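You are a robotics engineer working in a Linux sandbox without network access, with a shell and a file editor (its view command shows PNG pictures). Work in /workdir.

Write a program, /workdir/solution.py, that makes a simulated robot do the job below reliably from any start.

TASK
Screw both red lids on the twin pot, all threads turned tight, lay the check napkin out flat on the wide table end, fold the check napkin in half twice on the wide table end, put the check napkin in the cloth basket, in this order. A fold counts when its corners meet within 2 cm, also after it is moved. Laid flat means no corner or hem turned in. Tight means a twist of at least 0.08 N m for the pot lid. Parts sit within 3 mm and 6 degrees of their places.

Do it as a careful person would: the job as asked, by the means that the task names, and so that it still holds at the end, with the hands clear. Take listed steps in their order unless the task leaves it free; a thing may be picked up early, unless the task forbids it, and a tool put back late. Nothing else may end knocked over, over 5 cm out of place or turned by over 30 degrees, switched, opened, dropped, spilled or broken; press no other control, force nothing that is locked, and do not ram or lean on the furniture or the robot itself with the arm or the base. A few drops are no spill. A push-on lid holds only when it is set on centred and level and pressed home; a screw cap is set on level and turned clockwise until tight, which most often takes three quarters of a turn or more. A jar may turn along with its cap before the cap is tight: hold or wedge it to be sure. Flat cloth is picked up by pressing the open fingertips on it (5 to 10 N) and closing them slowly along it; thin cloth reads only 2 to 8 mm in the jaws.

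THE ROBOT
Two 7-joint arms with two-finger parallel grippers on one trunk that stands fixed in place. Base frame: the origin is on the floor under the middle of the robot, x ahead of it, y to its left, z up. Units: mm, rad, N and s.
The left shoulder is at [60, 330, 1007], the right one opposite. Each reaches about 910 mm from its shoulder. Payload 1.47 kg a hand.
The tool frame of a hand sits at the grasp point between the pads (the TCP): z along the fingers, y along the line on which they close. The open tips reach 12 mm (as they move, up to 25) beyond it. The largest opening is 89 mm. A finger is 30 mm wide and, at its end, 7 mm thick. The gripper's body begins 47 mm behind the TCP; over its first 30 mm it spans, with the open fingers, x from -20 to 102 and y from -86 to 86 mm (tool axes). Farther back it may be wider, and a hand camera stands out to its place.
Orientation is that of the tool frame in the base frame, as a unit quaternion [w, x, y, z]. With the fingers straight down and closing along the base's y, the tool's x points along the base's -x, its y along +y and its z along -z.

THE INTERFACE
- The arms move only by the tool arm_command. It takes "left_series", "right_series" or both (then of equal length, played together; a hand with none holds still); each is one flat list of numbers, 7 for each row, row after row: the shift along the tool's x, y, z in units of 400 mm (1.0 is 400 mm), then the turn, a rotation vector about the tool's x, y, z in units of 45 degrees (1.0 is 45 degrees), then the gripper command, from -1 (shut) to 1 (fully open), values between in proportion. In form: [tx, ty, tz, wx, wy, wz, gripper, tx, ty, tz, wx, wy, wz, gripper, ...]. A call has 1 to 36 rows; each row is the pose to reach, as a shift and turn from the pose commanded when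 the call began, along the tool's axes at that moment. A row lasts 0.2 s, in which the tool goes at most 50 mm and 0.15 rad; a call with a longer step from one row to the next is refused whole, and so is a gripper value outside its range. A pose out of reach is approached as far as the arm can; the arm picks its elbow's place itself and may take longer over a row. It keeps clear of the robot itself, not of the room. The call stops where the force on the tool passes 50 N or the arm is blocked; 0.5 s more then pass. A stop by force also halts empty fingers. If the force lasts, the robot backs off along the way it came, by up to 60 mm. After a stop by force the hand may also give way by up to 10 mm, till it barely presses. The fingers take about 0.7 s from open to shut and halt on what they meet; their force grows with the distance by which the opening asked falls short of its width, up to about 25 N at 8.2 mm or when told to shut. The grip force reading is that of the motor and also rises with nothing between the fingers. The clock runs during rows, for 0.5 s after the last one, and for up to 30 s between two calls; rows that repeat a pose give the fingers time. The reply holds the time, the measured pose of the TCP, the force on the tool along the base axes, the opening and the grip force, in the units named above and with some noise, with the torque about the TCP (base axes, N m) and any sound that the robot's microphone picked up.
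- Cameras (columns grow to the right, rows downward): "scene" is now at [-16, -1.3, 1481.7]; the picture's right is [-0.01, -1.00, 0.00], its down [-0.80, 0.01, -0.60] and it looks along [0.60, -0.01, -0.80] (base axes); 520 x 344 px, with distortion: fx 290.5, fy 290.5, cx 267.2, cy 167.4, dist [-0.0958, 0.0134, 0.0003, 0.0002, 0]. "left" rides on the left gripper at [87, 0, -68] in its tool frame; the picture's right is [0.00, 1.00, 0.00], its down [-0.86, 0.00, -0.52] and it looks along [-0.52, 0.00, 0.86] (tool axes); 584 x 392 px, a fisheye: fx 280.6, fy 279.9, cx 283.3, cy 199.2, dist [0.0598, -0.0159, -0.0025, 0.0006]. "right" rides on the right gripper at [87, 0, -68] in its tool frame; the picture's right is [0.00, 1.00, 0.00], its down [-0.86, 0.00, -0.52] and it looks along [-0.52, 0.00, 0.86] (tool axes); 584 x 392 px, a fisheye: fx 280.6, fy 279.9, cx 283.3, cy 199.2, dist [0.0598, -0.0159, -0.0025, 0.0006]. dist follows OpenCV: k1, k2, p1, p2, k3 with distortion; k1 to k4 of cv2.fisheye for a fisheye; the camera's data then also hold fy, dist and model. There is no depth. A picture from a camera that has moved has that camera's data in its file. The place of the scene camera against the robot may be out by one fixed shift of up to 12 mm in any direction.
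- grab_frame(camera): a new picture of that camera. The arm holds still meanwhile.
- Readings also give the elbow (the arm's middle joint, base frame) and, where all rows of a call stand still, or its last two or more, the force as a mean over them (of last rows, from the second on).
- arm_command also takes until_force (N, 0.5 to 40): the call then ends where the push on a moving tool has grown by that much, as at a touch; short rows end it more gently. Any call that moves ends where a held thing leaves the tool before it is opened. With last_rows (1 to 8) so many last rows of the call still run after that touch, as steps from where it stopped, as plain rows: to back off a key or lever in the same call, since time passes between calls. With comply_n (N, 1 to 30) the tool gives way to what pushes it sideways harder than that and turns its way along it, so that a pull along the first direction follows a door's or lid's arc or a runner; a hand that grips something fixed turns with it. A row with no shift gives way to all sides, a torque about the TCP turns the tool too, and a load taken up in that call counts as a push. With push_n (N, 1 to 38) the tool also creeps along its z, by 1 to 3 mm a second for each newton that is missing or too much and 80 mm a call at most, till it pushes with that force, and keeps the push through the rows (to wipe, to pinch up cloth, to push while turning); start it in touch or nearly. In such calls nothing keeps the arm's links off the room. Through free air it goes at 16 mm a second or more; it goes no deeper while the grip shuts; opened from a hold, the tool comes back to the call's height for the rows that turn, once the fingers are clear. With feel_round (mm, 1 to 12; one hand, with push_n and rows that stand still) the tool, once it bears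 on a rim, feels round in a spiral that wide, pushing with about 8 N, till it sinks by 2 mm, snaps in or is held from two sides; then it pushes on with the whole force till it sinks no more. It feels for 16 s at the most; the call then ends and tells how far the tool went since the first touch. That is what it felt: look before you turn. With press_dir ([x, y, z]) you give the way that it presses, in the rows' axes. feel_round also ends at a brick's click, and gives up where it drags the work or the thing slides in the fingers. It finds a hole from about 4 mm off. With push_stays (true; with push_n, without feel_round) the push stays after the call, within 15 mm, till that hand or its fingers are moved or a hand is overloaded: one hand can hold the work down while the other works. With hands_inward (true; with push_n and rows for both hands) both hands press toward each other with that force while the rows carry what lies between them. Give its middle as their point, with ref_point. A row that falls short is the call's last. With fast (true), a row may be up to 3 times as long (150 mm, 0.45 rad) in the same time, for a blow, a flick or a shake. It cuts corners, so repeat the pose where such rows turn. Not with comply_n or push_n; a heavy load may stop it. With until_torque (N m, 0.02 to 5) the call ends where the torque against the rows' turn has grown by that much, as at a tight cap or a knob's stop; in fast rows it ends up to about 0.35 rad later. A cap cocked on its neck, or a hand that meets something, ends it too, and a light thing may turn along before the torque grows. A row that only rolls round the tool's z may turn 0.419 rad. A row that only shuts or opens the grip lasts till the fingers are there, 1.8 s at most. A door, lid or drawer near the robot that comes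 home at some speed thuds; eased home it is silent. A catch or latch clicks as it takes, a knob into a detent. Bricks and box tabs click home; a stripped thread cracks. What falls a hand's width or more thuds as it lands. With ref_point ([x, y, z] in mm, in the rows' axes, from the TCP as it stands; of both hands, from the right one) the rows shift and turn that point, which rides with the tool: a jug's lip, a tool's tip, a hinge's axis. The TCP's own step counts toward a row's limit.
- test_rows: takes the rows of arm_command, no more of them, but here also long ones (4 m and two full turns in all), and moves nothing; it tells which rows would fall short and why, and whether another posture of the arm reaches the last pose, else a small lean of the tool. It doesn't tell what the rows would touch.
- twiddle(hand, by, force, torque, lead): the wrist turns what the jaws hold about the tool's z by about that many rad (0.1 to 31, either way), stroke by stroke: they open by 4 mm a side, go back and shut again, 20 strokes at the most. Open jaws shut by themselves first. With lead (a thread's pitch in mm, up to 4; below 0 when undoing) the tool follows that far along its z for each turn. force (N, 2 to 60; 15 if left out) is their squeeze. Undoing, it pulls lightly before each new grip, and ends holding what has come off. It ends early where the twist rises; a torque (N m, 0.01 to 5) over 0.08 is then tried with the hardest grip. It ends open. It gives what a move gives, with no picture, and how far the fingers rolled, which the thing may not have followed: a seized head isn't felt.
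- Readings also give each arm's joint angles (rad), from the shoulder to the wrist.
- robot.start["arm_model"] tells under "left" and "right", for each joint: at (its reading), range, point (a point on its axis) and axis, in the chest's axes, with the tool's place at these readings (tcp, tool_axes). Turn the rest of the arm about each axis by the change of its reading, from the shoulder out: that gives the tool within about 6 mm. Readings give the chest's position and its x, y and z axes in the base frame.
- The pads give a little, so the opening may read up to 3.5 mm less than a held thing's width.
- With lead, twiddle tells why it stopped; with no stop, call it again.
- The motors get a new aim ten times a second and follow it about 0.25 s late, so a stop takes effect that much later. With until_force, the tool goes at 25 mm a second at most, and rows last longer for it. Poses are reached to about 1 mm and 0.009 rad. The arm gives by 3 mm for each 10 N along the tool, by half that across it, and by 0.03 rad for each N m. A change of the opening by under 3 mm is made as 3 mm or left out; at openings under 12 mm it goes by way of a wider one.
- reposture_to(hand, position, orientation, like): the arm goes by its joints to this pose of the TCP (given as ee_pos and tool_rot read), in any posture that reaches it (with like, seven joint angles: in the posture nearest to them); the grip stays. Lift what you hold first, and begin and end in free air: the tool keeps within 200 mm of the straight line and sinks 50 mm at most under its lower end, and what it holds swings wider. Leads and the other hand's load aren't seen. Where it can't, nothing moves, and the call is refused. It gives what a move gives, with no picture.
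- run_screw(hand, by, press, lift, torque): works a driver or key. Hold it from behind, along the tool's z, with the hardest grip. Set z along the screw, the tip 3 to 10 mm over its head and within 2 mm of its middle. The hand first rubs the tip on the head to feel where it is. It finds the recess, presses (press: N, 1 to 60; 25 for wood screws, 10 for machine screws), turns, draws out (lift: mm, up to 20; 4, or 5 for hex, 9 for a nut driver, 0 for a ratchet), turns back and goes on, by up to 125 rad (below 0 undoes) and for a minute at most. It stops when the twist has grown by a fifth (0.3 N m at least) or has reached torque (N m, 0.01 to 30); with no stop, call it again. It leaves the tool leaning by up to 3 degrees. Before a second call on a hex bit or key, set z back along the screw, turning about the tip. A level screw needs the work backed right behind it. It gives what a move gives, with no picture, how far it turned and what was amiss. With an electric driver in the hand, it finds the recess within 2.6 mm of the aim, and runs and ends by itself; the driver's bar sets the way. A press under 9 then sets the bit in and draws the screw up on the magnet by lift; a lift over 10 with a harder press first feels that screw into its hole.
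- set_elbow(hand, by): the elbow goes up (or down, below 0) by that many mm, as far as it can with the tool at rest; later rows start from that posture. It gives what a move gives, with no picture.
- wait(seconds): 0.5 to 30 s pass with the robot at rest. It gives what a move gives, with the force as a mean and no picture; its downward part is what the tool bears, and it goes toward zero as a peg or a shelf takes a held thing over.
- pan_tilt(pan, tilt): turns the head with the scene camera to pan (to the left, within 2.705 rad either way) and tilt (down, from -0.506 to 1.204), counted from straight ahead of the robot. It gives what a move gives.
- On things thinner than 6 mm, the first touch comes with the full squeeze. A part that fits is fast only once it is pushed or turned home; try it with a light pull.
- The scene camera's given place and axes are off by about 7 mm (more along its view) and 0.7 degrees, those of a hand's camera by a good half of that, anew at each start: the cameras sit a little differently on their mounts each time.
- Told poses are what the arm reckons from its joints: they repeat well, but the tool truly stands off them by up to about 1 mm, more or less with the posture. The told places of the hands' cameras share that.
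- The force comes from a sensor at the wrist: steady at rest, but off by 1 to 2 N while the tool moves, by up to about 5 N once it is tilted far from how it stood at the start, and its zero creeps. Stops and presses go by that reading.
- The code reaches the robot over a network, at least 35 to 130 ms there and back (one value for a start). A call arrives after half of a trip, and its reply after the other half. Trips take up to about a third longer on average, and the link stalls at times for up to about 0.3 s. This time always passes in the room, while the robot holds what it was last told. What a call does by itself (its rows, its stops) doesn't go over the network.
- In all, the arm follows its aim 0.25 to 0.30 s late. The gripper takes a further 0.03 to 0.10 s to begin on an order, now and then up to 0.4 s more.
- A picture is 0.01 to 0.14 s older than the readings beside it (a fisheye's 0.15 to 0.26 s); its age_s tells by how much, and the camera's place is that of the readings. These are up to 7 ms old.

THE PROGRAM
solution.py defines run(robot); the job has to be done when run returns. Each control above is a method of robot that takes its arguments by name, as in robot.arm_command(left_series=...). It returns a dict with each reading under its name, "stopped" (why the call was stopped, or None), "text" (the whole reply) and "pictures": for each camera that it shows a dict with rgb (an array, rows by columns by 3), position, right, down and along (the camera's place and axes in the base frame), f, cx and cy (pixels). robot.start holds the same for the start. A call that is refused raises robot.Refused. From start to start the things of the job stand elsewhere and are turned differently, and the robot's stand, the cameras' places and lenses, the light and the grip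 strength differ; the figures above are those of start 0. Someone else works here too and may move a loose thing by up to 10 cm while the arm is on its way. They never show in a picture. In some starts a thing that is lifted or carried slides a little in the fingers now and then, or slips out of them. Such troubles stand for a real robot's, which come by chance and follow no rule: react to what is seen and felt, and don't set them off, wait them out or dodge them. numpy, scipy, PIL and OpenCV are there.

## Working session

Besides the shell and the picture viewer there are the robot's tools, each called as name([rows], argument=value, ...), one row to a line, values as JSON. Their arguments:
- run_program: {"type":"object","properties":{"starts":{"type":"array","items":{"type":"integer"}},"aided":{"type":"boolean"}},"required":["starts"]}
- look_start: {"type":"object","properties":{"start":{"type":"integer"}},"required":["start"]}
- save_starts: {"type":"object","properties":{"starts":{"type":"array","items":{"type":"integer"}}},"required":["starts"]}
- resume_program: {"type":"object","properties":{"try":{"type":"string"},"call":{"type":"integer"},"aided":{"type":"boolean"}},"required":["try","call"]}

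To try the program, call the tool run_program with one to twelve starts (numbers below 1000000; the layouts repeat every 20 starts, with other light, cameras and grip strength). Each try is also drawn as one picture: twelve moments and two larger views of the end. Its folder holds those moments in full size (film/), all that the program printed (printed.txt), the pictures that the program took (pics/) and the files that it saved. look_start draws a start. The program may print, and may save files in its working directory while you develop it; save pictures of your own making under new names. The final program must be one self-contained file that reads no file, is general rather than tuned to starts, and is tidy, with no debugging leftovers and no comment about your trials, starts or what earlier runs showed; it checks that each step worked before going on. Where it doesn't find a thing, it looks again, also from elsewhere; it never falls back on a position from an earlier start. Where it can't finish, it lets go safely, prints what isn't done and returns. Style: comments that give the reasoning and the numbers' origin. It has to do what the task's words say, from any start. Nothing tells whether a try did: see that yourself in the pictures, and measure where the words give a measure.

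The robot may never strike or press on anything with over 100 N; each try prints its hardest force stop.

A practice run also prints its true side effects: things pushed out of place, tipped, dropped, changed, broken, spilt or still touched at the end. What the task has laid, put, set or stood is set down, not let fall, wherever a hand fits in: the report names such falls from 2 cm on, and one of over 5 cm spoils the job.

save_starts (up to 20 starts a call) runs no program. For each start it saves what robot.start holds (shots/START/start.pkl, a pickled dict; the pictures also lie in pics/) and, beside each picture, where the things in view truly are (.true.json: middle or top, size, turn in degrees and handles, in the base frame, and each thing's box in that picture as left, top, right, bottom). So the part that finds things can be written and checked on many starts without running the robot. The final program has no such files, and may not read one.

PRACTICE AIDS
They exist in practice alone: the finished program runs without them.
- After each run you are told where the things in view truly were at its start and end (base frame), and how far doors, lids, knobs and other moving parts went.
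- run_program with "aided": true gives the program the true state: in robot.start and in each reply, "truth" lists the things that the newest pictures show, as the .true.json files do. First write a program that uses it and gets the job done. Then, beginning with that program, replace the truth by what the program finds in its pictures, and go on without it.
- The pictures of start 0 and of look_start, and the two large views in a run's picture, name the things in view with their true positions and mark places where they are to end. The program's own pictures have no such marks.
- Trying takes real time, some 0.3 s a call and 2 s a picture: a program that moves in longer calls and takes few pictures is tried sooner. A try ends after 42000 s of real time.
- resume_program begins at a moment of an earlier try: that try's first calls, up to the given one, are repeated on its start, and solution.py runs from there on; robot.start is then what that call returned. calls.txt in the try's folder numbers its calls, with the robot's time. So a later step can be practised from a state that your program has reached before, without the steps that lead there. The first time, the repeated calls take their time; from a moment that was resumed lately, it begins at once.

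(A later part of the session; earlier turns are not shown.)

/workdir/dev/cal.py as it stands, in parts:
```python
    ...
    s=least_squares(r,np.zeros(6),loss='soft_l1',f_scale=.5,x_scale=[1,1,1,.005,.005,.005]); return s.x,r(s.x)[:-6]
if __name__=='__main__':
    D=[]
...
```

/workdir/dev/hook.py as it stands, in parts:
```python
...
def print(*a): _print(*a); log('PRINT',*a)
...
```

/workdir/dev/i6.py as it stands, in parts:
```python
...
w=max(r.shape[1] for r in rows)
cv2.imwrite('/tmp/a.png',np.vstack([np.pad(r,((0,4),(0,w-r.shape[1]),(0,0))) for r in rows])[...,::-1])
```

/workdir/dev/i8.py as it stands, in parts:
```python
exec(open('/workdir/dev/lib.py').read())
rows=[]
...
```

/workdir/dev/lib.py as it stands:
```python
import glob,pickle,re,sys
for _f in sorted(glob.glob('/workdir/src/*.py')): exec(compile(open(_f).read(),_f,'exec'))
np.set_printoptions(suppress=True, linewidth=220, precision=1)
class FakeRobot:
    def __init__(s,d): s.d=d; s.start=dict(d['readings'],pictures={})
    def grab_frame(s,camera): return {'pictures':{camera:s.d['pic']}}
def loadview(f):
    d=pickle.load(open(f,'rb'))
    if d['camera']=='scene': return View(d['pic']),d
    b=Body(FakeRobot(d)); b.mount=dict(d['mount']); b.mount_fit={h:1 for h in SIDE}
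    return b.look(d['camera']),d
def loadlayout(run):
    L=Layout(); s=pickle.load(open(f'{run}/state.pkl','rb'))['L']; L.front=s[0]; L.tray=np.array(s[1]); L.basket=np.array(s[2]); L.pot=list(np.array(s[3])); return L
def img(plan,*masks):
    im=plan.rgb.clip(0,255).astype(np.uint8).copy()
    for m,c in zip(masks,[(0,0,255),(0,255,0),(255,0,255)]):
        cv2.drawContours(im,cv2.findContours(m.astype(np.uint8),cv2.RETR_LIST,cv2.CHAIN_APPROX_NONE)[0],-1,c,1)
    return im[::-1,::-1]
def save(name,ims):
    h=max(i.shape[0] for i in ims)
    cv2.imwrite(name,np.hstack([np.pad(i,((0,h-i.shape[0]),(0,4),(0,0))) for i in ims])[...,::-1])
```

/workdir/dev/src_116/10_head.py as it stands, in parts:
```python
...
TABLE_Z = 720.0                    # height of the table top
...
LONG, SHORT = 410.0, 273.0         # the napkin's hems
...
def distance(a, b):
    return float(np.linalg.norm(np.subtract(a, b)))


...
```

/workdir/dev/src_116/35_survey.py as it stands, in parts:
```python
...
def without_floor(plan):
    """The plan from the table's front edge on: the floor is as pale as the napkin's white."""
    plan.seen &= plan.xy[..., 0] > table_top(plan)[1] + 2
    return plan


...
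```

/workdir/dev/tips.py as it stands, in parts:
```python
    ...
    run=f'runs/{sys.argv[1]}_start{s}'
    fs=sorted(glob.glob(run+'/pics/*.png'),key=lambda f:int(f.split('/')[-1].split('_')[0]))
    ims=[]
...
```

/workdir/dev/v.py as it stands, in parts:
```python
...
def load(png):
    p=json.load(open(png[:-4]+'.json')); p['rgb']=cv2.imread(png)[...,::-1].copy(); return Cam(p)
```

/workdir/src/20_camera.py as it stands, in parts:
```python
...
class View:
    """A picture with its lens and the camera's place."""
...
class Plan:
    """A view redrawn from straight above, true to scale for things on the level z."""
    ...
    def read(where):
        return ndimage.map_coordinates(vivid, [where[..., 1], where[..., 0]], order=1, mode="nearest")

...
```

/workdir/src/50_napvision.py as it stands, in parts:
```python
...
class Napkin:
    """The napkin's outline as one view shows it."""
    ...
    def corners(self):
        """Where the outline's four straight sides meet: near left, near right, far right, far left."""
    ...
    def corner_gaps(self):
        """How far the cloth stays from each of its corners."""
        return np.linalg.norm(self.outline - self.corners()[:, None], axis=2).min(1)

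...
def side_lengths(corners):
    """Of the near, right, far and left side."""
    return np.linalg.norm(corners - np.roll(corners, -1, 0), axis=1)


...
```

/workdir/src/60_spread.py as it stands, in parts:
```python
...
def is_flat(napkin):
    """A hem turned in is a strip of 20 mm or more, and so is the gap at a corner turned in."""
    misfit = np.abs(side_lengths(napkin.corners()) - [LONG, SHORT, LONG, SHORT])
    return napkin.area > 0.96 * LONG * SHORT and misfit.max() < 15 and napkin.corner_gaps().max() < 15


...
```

View /tmp/tips.png

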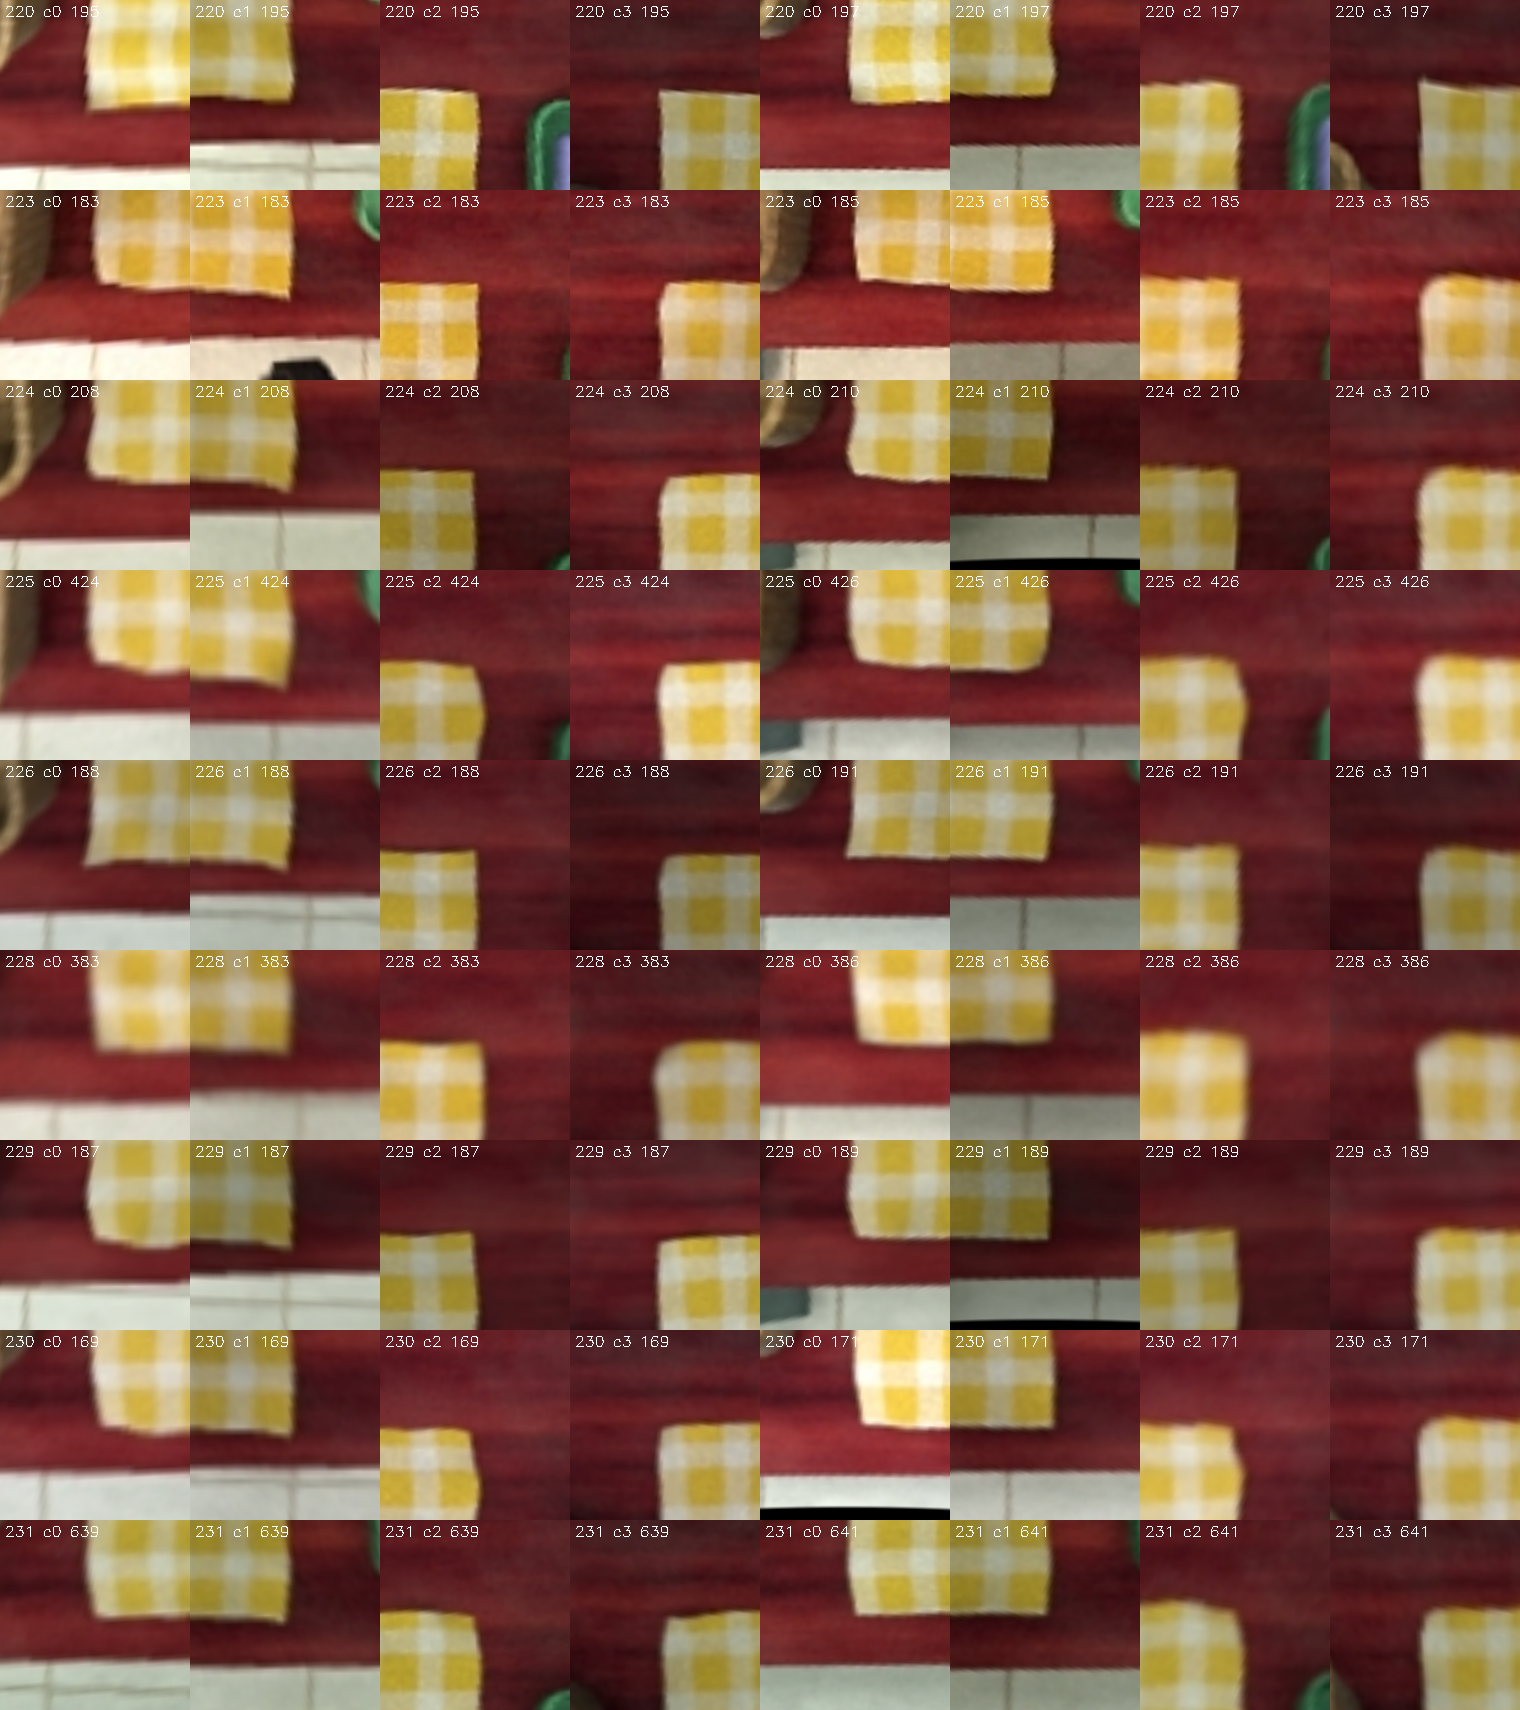

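View /tmp/stages0.png

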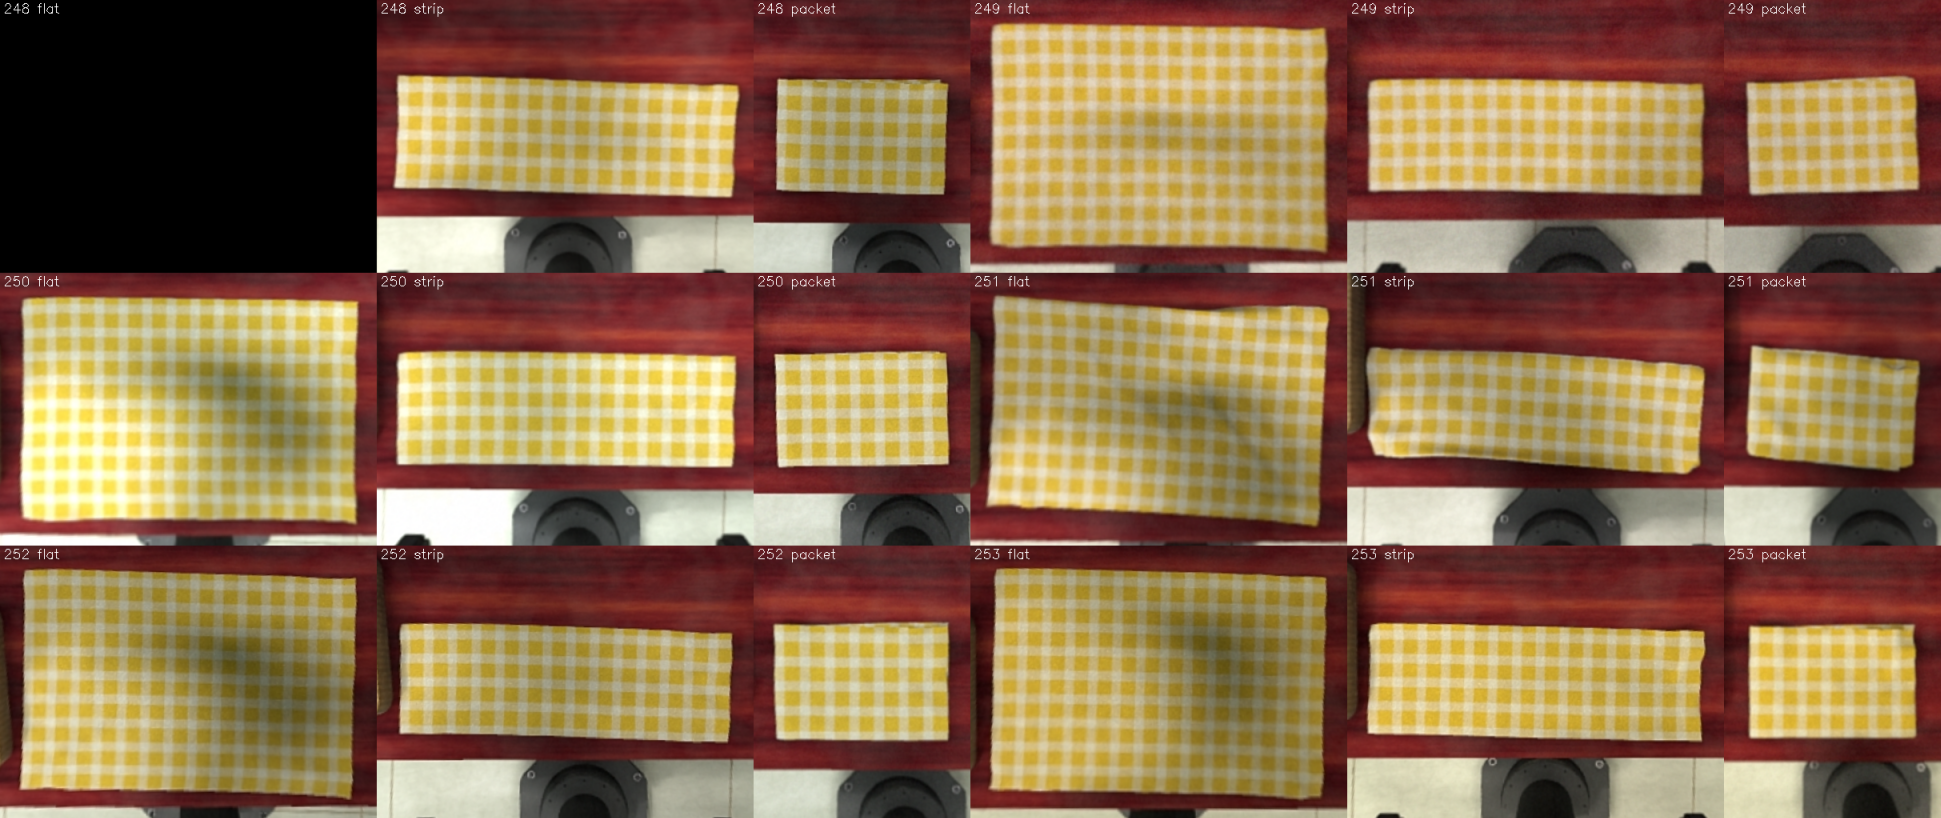

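```bash
cd /workdir && head -5 runs/116_start251/calls.txt | cut -c1-220; cat > dev/j1.py <<'EOF'
exec(open('/workdir/dev/lib.py').read())
import json
from PIL import Image
def view(f):
    p=json.load(open(f[:-3]+'json')); p['rgb']=np.array(Image.open(f).convert('RGB')); return View(p)
run=sys.argv[1]; cx=float(sys.argv[2]); cy=float(sys.argv[3])
fs=sorted(glob.glob(run+'/pics/*.png'),key=lambda f:int(f.split('/')[-1].split('_')[0])); ims=[]
for f in fs:
    v=view(f)
    if 'right' in f and abs(v.place[2]-TABLE_Z-420)<6:
        p=Plan(v,(cx,cy),(220,300),TABLE_Z+2,2.0); im=np.ascontiguousarray(img(p)); s=''
        try:
            n=Napkin(without_floor(Plan(v,(cx,cy),(220,300)))); c=n.corners(); s=f'{n.area/LONG/SHORT:.3f} {side_lengths(c).round().astype(int).tolist()} {n.corner_gaps().round().astype(int).tolist()} {is_flat(n)} {c[:,0].round()}'
        except Setback as e: s=str(e)
        print(f.split('/')[-1],s)
        cv2.putText(im,f.split('/')[-1][:-10],(4,16),0,0.55,(255,255,255),1); ims.append(im)
while len(ims)%6: ims.append(ims[0]*0)
for j in range(0,len(ims),36):
    cv2.imwrite(f'/tmp/a{j//36}.png',np.vstack([np.hstack(ims[i:i+6]) for i in range(j,min(j+36,len(ims)),6)])[...,::-1])
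EOF
python3 dev/j1.py runs/116_start251 600 30
```

```text
1 7.2 s arm_command
2 8.3 s pan_tilt
3 8.4 s grab_frame
4 12.4 s arm_command
5 12.4 s grab_frame
084_right.png 0.307 [198, 164, 208, 184] [17, 20, 24, 25] False [536. 612. 762. 699.]
101_right.png 0.308 [199, 165, 210, 185] [18, 20, 27, 24] False [534. 612. 763. 700.]
180_right.png 0.703 [404, 180, 403, 208] [0, 1, 5, 6] False [435. 435. 615. 642.]
187_right.png 0.905 [403, 246, 410, 249] [3, 2, 9, 0] False [475. 482. 728. 724.]
202_right.png 0.703 [404, 198, 413, 186] [0, 0, 7, 4] False [435. 435. 633. 620.]
208_right.png 0.949 [407, 257, 413, 258] [5, 1, 6, 3] False [469. 469. 726. 728.]
287_right.png 0.647 [392, 171, 413, 188] [0, 0, 6, 7] False [435. 435. 606. 623.]
294_right.png 0.939 [403, 258, 410, 256] [5, 4, 5, 2] False [468. 468. 726. 724.]
306_right.png 0.727 [406, 199, 415, 194] [0, 0, 4, 2] False [435. 435. 634. 629.]
313_right.png 0.945 [409, 255, 411, 258] [7, 5, 1, 1] False [467. 467. 722. 725.]
351_right.png 0.700 [394, 204, 415, 182] [0, 0, 9, 6] False [435. 435. 639. 617.]
357_right.png 0.938 [404, 253, 411, 259] [6, 0, 6, 2] False [463. 468. 720. 722.]
370_right.png 0.742 [402, 204, 417, 199] [0, 0, 8, 3] False [435. 435. 639. 634.]
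376_right.png 0.938 [405, 254, 410, 258] [4, 0, 4, 1] False [469. 469. 723. 727.]
413_right.png 0.721 [390, 209, 415, 192] [0, 0, 10, 8] False [434. 434. 642. 625.]
419_right.png 0.931 [399, 252, 411, 257] [0, 1, 5, 5] False [468. 471. 722. 726.]
432_right.png 0.760 [406, 202, 417, 209] [0, 0, 5, 3] False [435. 435. 637. 644.]
438_right.png 0.946 [409, 254, 410, 261] [7, 1, 3, 1] False [463. 470. 724. 724.]
475_right.png 0.698 [390, 210, 417, 178] [0, 0, 10, 9] False [435. 435. 645. 612.]
481_right.png 0.930 [401, 253, 412, 256] [3, 2, 6, 7] False [466. 470. 723. 722.]
494_right.png 0.762 [406, 205, 417, 208] [0, 0, 7, 3] False [435. 435. 639. 643.]
500_right.png 0.942 [408, 253, 411, 258] [5, 2, 4, 1] False [467. 469. 723. 725.]
555_right.png 0.702 [402, 197, 406, 190] [0, 1, 6, 1] False [435. 435. 632. 625.]
561_right.png 0.945 [407, 253, 413, 259] [7, 1, 3, 1] False [467. 471. 724. 726.]
574_right.png 0.760 [404, 202, 414, 212] [1, 0, 5, 2] False [435. 435. 637. 647.]
583_right.png 0.948 [407, 255, 414, 259] [5, 1, 3, 1] False [467. 469. 724. 725.]
595_right.png 0.755 [408, 202, 414, 206] [0, 0, 6, 1] False [435. 435. 637. 641.]
602_right.png 0.955 [411, 256, 413, 260] [6, 2, 3, 1] False [467. 470. 726. 727.]
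638_right.png 0.688 [390, 211, 413, 176] [0, 0, 9, 17] False [434. 434. 645. 608.]
644_right.png 0.927 [402, 252, 411, 256] [3, 3, 4, 7] False [468. 471. 722. 724.]
656_right.png 0.742 [404, 200, 415, 204] [0, 0, 6, 3] False [435. 435. 634. 639.]
662_right.png 0.953 [409, 257, 413, 260] [6, 0, 6, 2] False [465. 468. 725. 725.]
699_right.png 0.755 [405, 207, 411, 204] [1, 0, 3, 2] False [435. 435. 642. 638.]
705_right.png 0.964 [407, 266, 413, 256] [5, 1, 1, 1] False [471. 460. 726. 726.]
717_right.png 0.747 [407, 197, 416, 207] [1, 0, 6, 2] False [435. 435. 632. 642.]
723_right.png 0.956 [410, 256, 413, 262] [6, 3, 5, 1] False [463. 467. 723. 725.]
760_right.png 0.715 [390, 207, 416, 190] [0, 0, 9, 7] False [435. 435. 642. 624.]
766_right.png 0.924 [399, 252, 411, 255] [1, 3, 5, 2] False [470. 470. 722. 725.]
778_right.png 0.754 [407, 202, 416, 207] [0, 0, 6, 3] False [435. 435. 637. 642.]
784_right.png 0.950 [409, 254, 412, 262] [5, 2, 5, 0] False [462. 469. 723. 724.]
831_right.png 0.739 [401, 205, 414, 199] [0, 0, 9, 2] False [435. 435. 640. 633.]
837_right.png 0.939 [404, 253, 412, 259] [2, 4, 5, 1] False [468. 471. 723. 726.]
849_right.png 0.752 [408, 204, 415, 203] [0, 0, 7, 1] False [436. 436. 640. 639.]
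855_right.png 0.951 [410, 256, 414, 259] [5, 3, 6, 1] False [466. 469. 725. 725.]
892_right.png 0.692 [394, 213, 413, 171] [0, 0, 3, 7] False [435. 435. 648. 605.]
898_right.png 0.945 [404, 259, 411, 256] [5, 3, 3, 2] False [466. 466. 724. 722.]
910_right.png 0.752 [406, 202, 415, 206] [0, 0, 6, 3] False [435. 435. 637. 641.]
916_right.png 0.945 [409, 255, 412, 257] [5, 1, 5, 0] False [468. 470. 725. 725.]
953_right.png 0.714 [393, 207, 416, 188] [0, 0, 9, 7] False [435. 435. 642. 622.]
962_right.png 0.931 [401, 253, 411, 256] [2, 3, 5, 2] False [466. 468. 721. 722.]
974_right.png 0.749 [406, 202, 416, 204] [0, 0, 6, 2] False [435. 435. 636. 639.]
980_right.png 0.944 [409, 255, 410, 258] [5, 1, 4, 2] False [464. 467. 722. 722.]
1017_right.png 0.743 [398, 219, 413, 189] [0, 0, 9, 1] False [435. 435. 654. 624.]
1023_right.png 0.963 [405, 266, 412, 257] [5, 3, 1, 1] False [471. 454. 720. 727.]
```

View /tmp/a0.png

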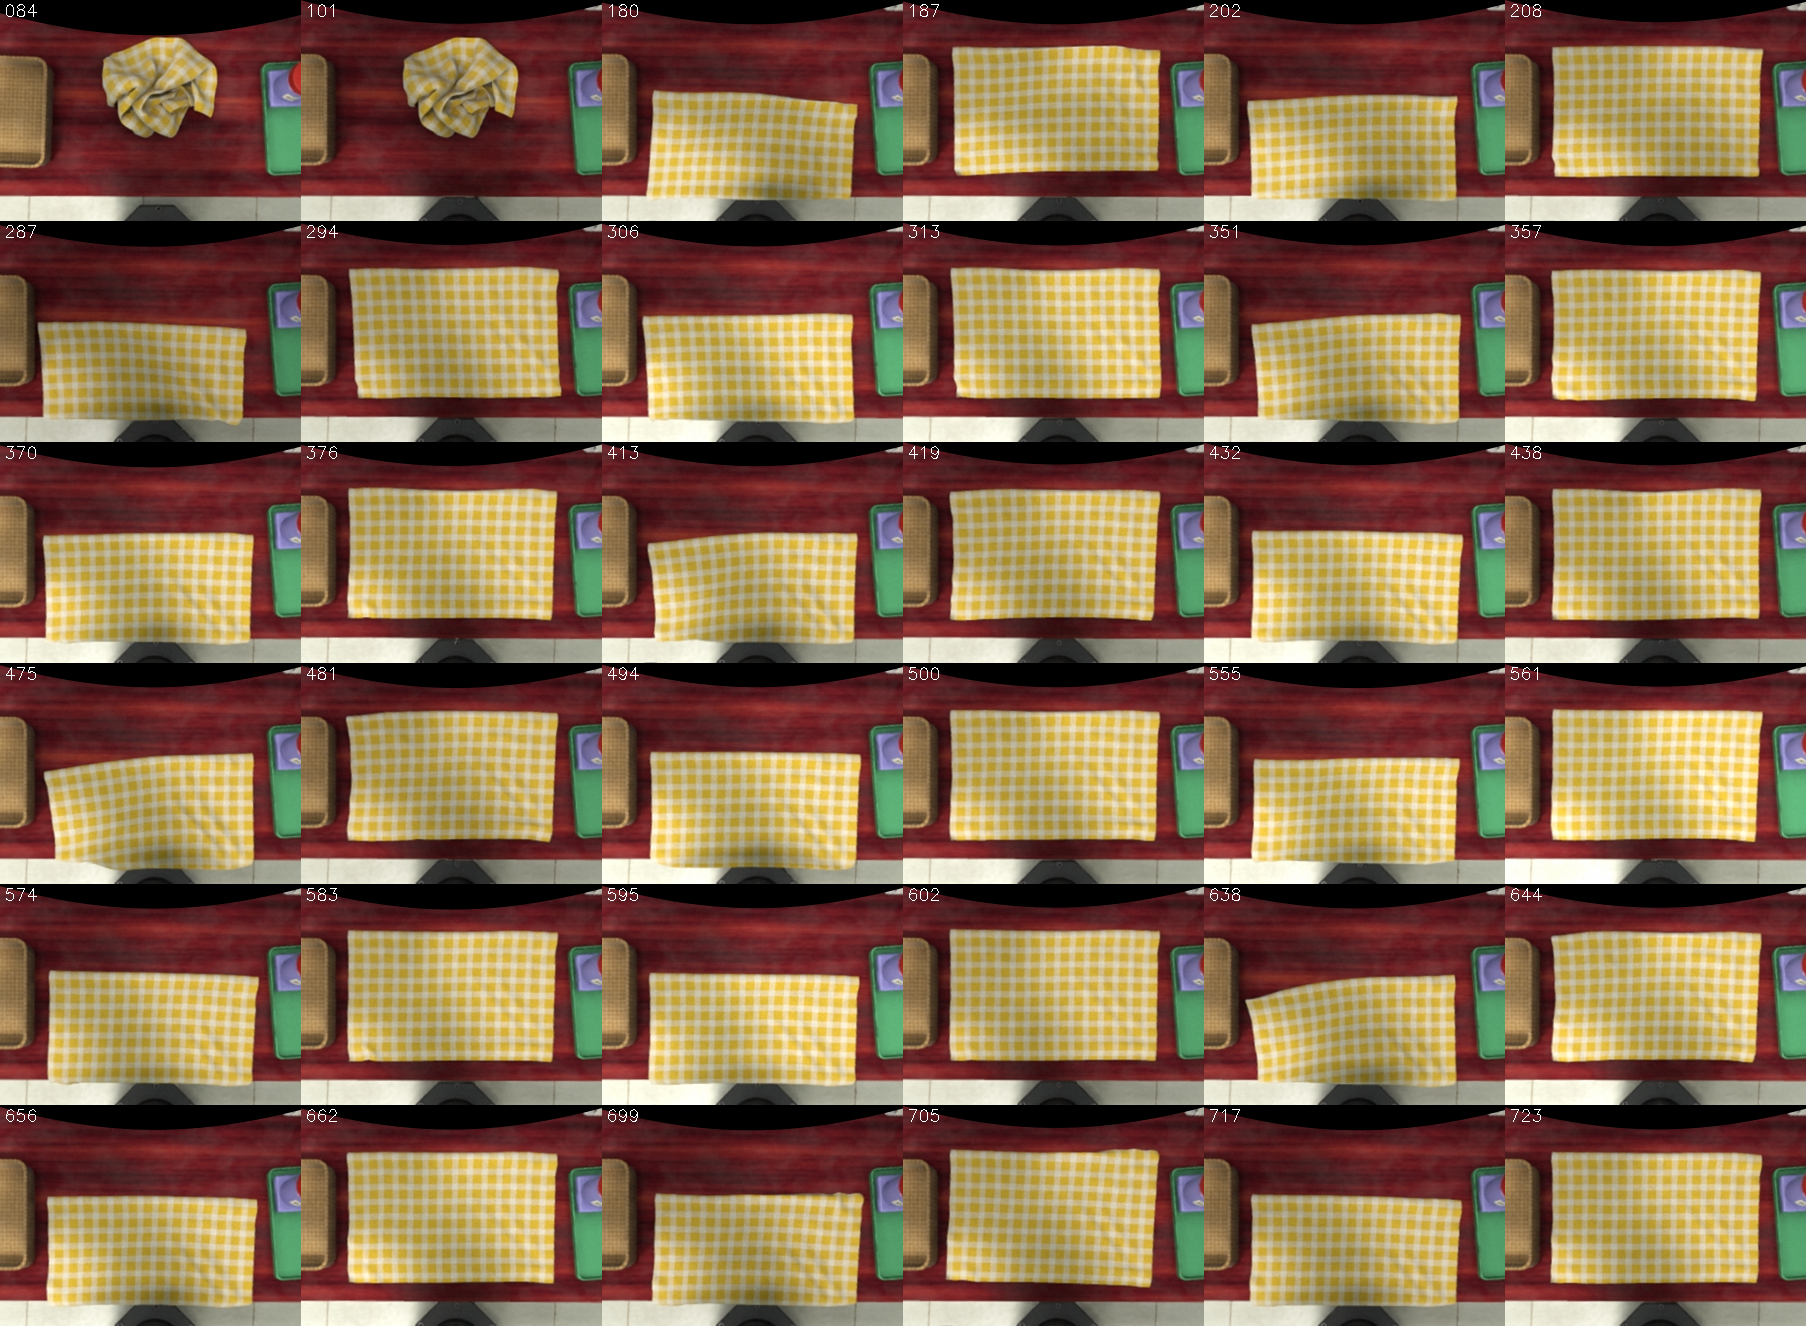

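```bash
cd /workdir && ls runs/116_start251/pics/*.png | sed 's/.*\///' | head -60 | tr '\n' ' '; cat > dev/j2.py <<'EOF'
exec(open('/workdir/dev/lib.py').read())
import json
from PIL import Image
def view(f):
    p=json.load(open(f[:-3]+'json')); p['rgb']=np.array(Image.open(f).convert('RGB')); return View(p)
run=sys.argv[1]; ims=[]
for n in sys.argv[2:]:
    f=glob.glob(f'{run}/pics/{n}_*.png')[0]; im=np.array(Image.open(f).convert('RGB')); im=cv2.resize(im,(876,588),interpolation=cv2.INTER_CUBIC)
    cv2.putText(im,f.split('/')[-1],(4,16),0,0.55,(255,255,255),1); ims.append(im)
while len(ims)%2: ims.append(ims[0]*0)
cv2.imwrite('/tmp/a.png',np.vstack([np.hstack(ims[i:i+2]) for i in range(0,len(ims),2)])[...,::-1])
EOF
python3 dev/j2.py runs/116_start253 313 316 336 339 351 353; cp /tmp/a.png /tmp/b.png
```

```text
000_left.png 000_right.png 000_scene.png 004_scene.png 006_right.png 010_right.png 018_right.png 020_right.png 046_right.png 048_right.png 056_right.png 058_right.png 082_right.png 084_right.png 087_left.png 1000_scene.png 1004_right.png 1011_scene.png 1017_right.png 101_right.png 1023_right.png 1025_right.png 1027_right.png 1039_right.png 103_right.png 1041_right.png 1054_right.png 1056_right.png 1060_left.png 1061_right.png 1076_left.png 1079_left.png 1081_left.png 1090_left.png 1092_left.png 114_left.png 116_left.png 119_left.png 122_left.png 131_scene.png 135_left.png 145_scene.png 150_right.png 153_right.png 161_scene.png 165_right.png 174_scene.png 180_right.png 187_right.png 202_right.png 208_right.png 210_right.png 219_left.png 222_left.png 230_scene.png 234_right.png 242_scene.png 247_left.png 249_left.png 260_right.png 
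```

View /tmp/b.png

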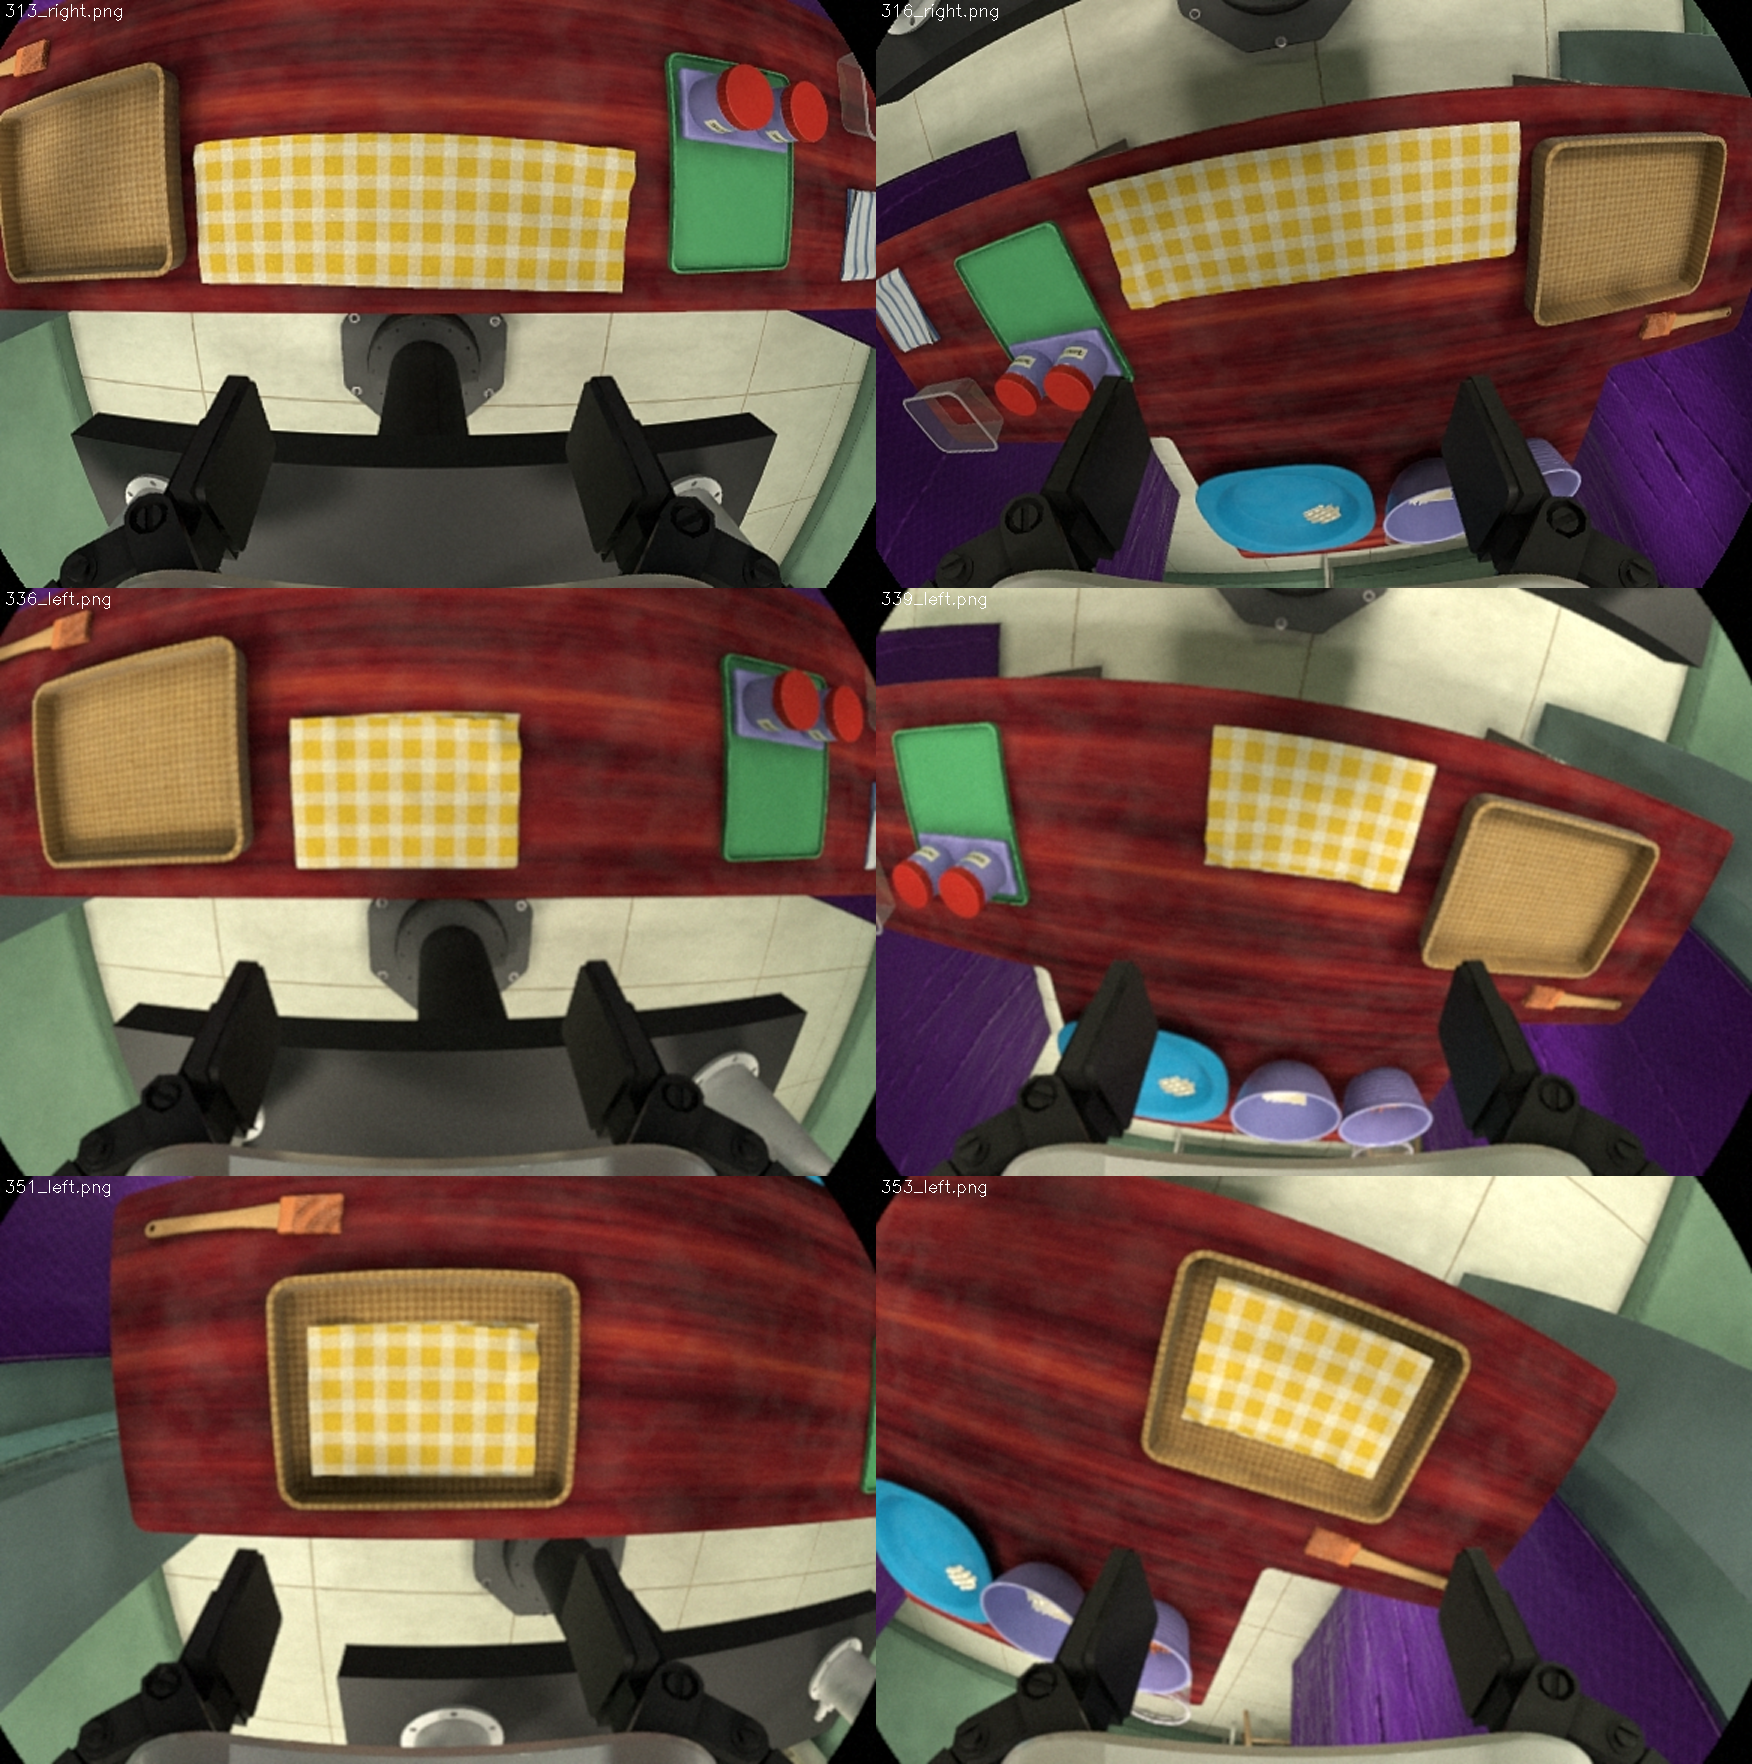

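```bash
cd /workdir && cat > dev/j3.py <<'EOF'
exec(open('/workdir/dev/lib.py').read())
import json
from PIL import Image
def view(f):
    p=json.load(open(f[:-3]+'json')); p['rgb']=np.array(Image.open(f).convert('RGB')); return View(p)
def nap(v,half):
    aim=v.place+v.axes[2]*(TABLE_Z-v.place[2])/v.axes[2][2]
    n=Napkin(without_floor(Plan(v,aim[:2],(330,400),TABLE_Z+2,2.0)))
    return Napkin(without_floor(Plan(v,n.middle,half)))
if __name__=='__main__':
    run=sys.argv[1]; ims=[]
    for a in sys.argv[2:]:
        n,k=a.split(':'); f=glob.glob(f'{run}/pics/{n}_*.png')[0]; v=view(f); c=nap(v,(200,260)).corners()[int(k)]
        im=np.ascontiguousarray(img(Plan(v,c+25*np.sign(nap(v,(200,260)).middle-c),(55,55),TABLE_Z+2,0.3)))[:366,:366].copy()
        cv2.putText(im,a,(4,16),0,0.55,(255,255,255),1); ims.append(im)
    while len(ims)%4: ims.append(ims[0]*0)
    cv2.imwrite('/tmp/a.png',np.vstack([np.hstack(ims[i:i+4]) for i in range(0,len(ims),4)])[...,::-1])
EOF
python3 dev/j3.py runs/116_start253 281:1 284:1 281:2 284:2 296:1 299:1 296:2 299:2 313:2 316:2 313:3 316:3 336:2 339:2 351:2 353:2
```

```text
(no output)
```

View /tmp/a.png

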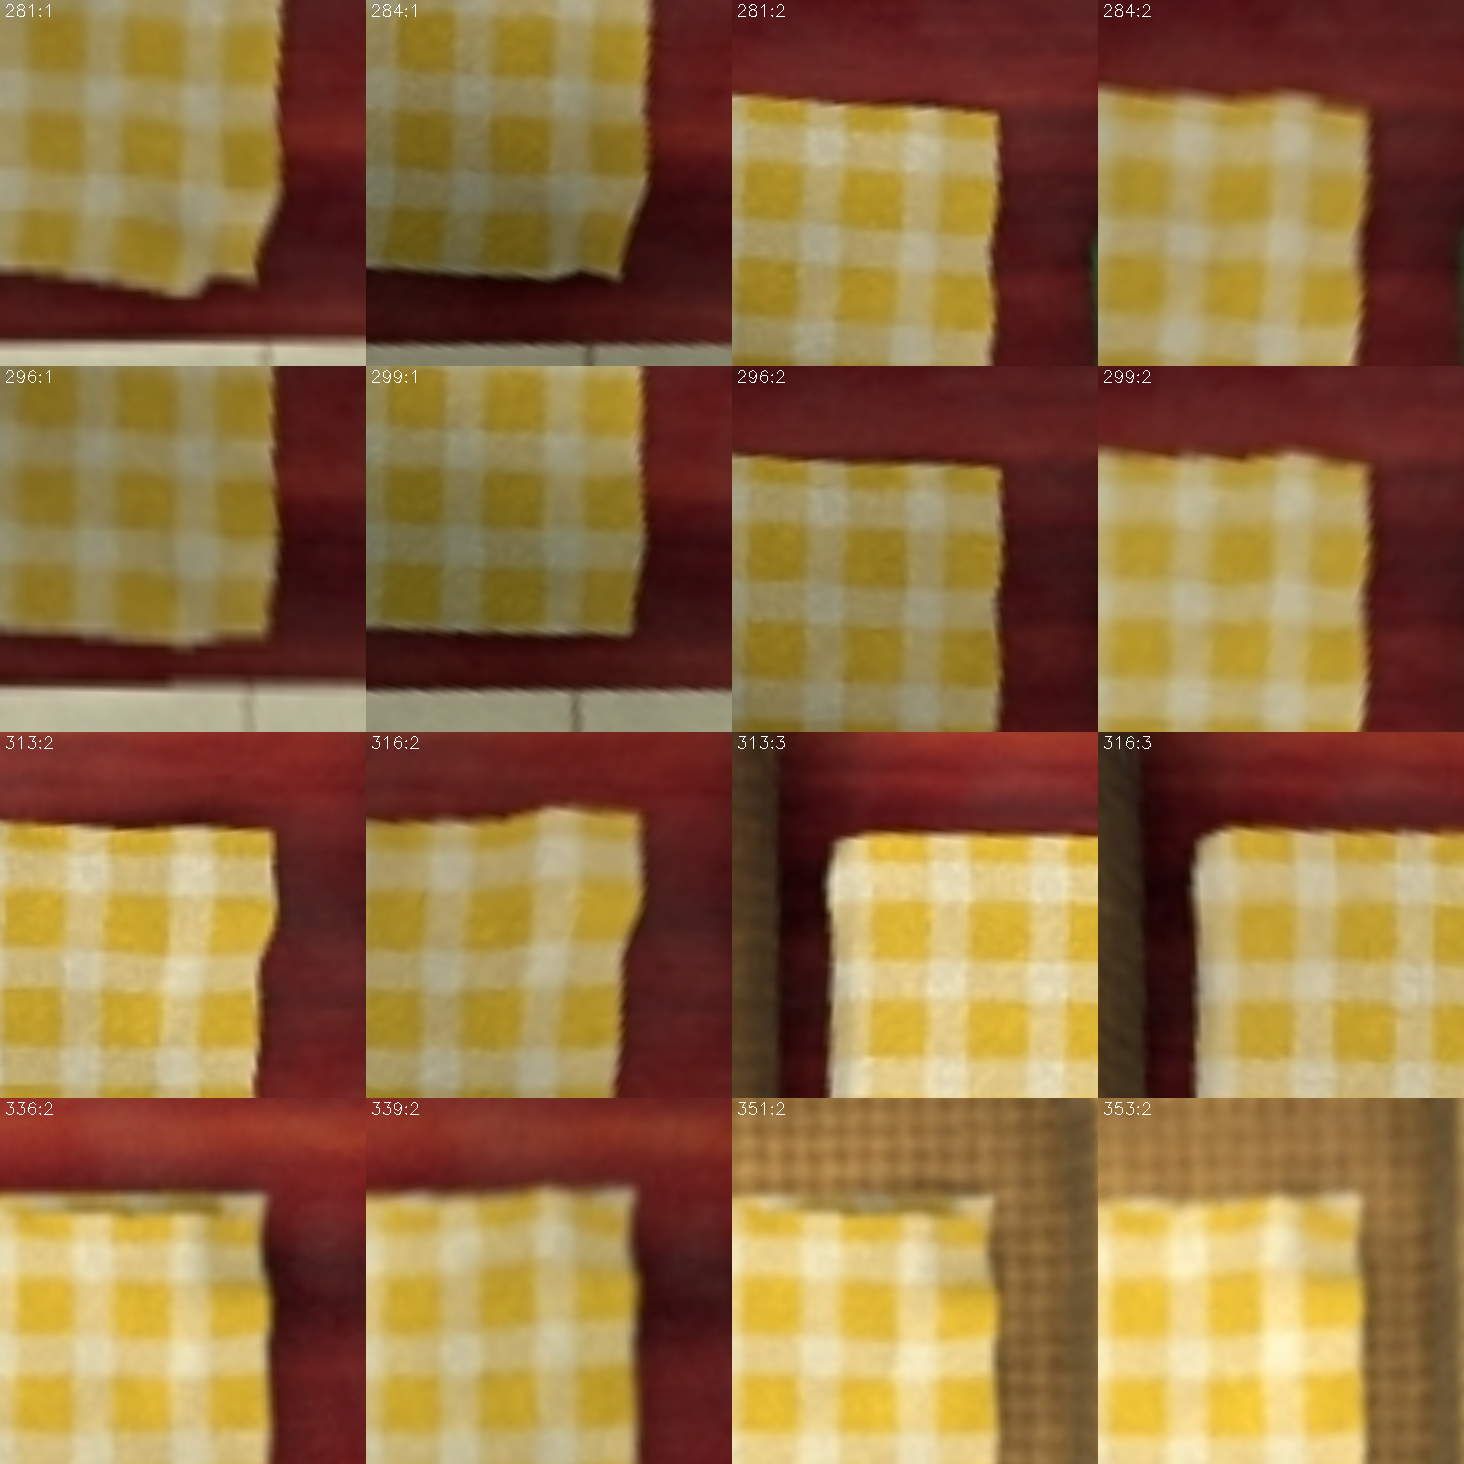

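```bash
cd /workdir && ls -d runs/* | sed 's/_start.*//' | uniq -c | tail -40 | tr '\n' ' '; cat > dev/j4.py <<'EOF'
# gather every strip / packet measurement with truth
exec(open('/workdir/dev/lib.py').read())
import json
from multiprocessing import Pool
def one(f):
    rows=[]; run=f[:-8]; L=open(f).read().split('\n'); pics=[]
    for i,l in enumerate(L):
        if ' pic ' in l: pics.append((int(l.split()[0][1:]),l.split()[2]))
        if l.startswith('MEAS') and L[i+1].startswith('TRUE'):
            try:
                vs=[loadview(f'{run}/v{n:03d}_{cam}.pkl')[0] for n,cam in pics[-2:]]
                own=np.array(json.loads(re.search(r'\[\[.*?\]\]',L[i+1]).group(0)),float)
                c=np.array(json.loads(re.search(r'\[\[.*?\]\]',l).group(0)),float)
                if c.shape!=(4,2) or distance(vs[0].place,vs[1].place)<30: continue
                rows.append(dict(run=run.split('/')[-1],pic=pics[-1][0],views=vs,own=own,c=c,line=l))
            except Exception as e: pass
    return rows
fs=[f for pre in sys.argv[1:] for f in sorted(glob.glob(f'/workdir/runs/{pre}*/log.txt'))]
rows=[r for f in fs for r in one(f)]
print(len(rows)); pickle.dump(rows,open('/tmp/j4.pkl','wb'))
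EOF
python3 dev/j4.py 09 10 11; nproc
```

```text
      1 runs/077       1 runs/078       1 runs/079       1 runs/080       1 runs/081       1 runs/082       1 runs/083       1 runs/084       1 runs/085       1 runs/086       1 runs/087       1 runs/088       1 runs/089      12 runs/090       1 runs/091       1 runs/092      12 runs/093      12 runs/094      12 runs/095      12 runs/096       1 runs/097      12 runs/098       1 runs/099       1 runs/100       1 runs/101       1 runs/102       1 runs/103       1 runs/104       1 runs/105       1 runs/106       1 runs/107      12 runs/108      12 runs/109      12 runs/110       1 runs/111       1 runs/112       1 runs/113       1 runs/114      12 runs/115      12 runs/116 317
2
```

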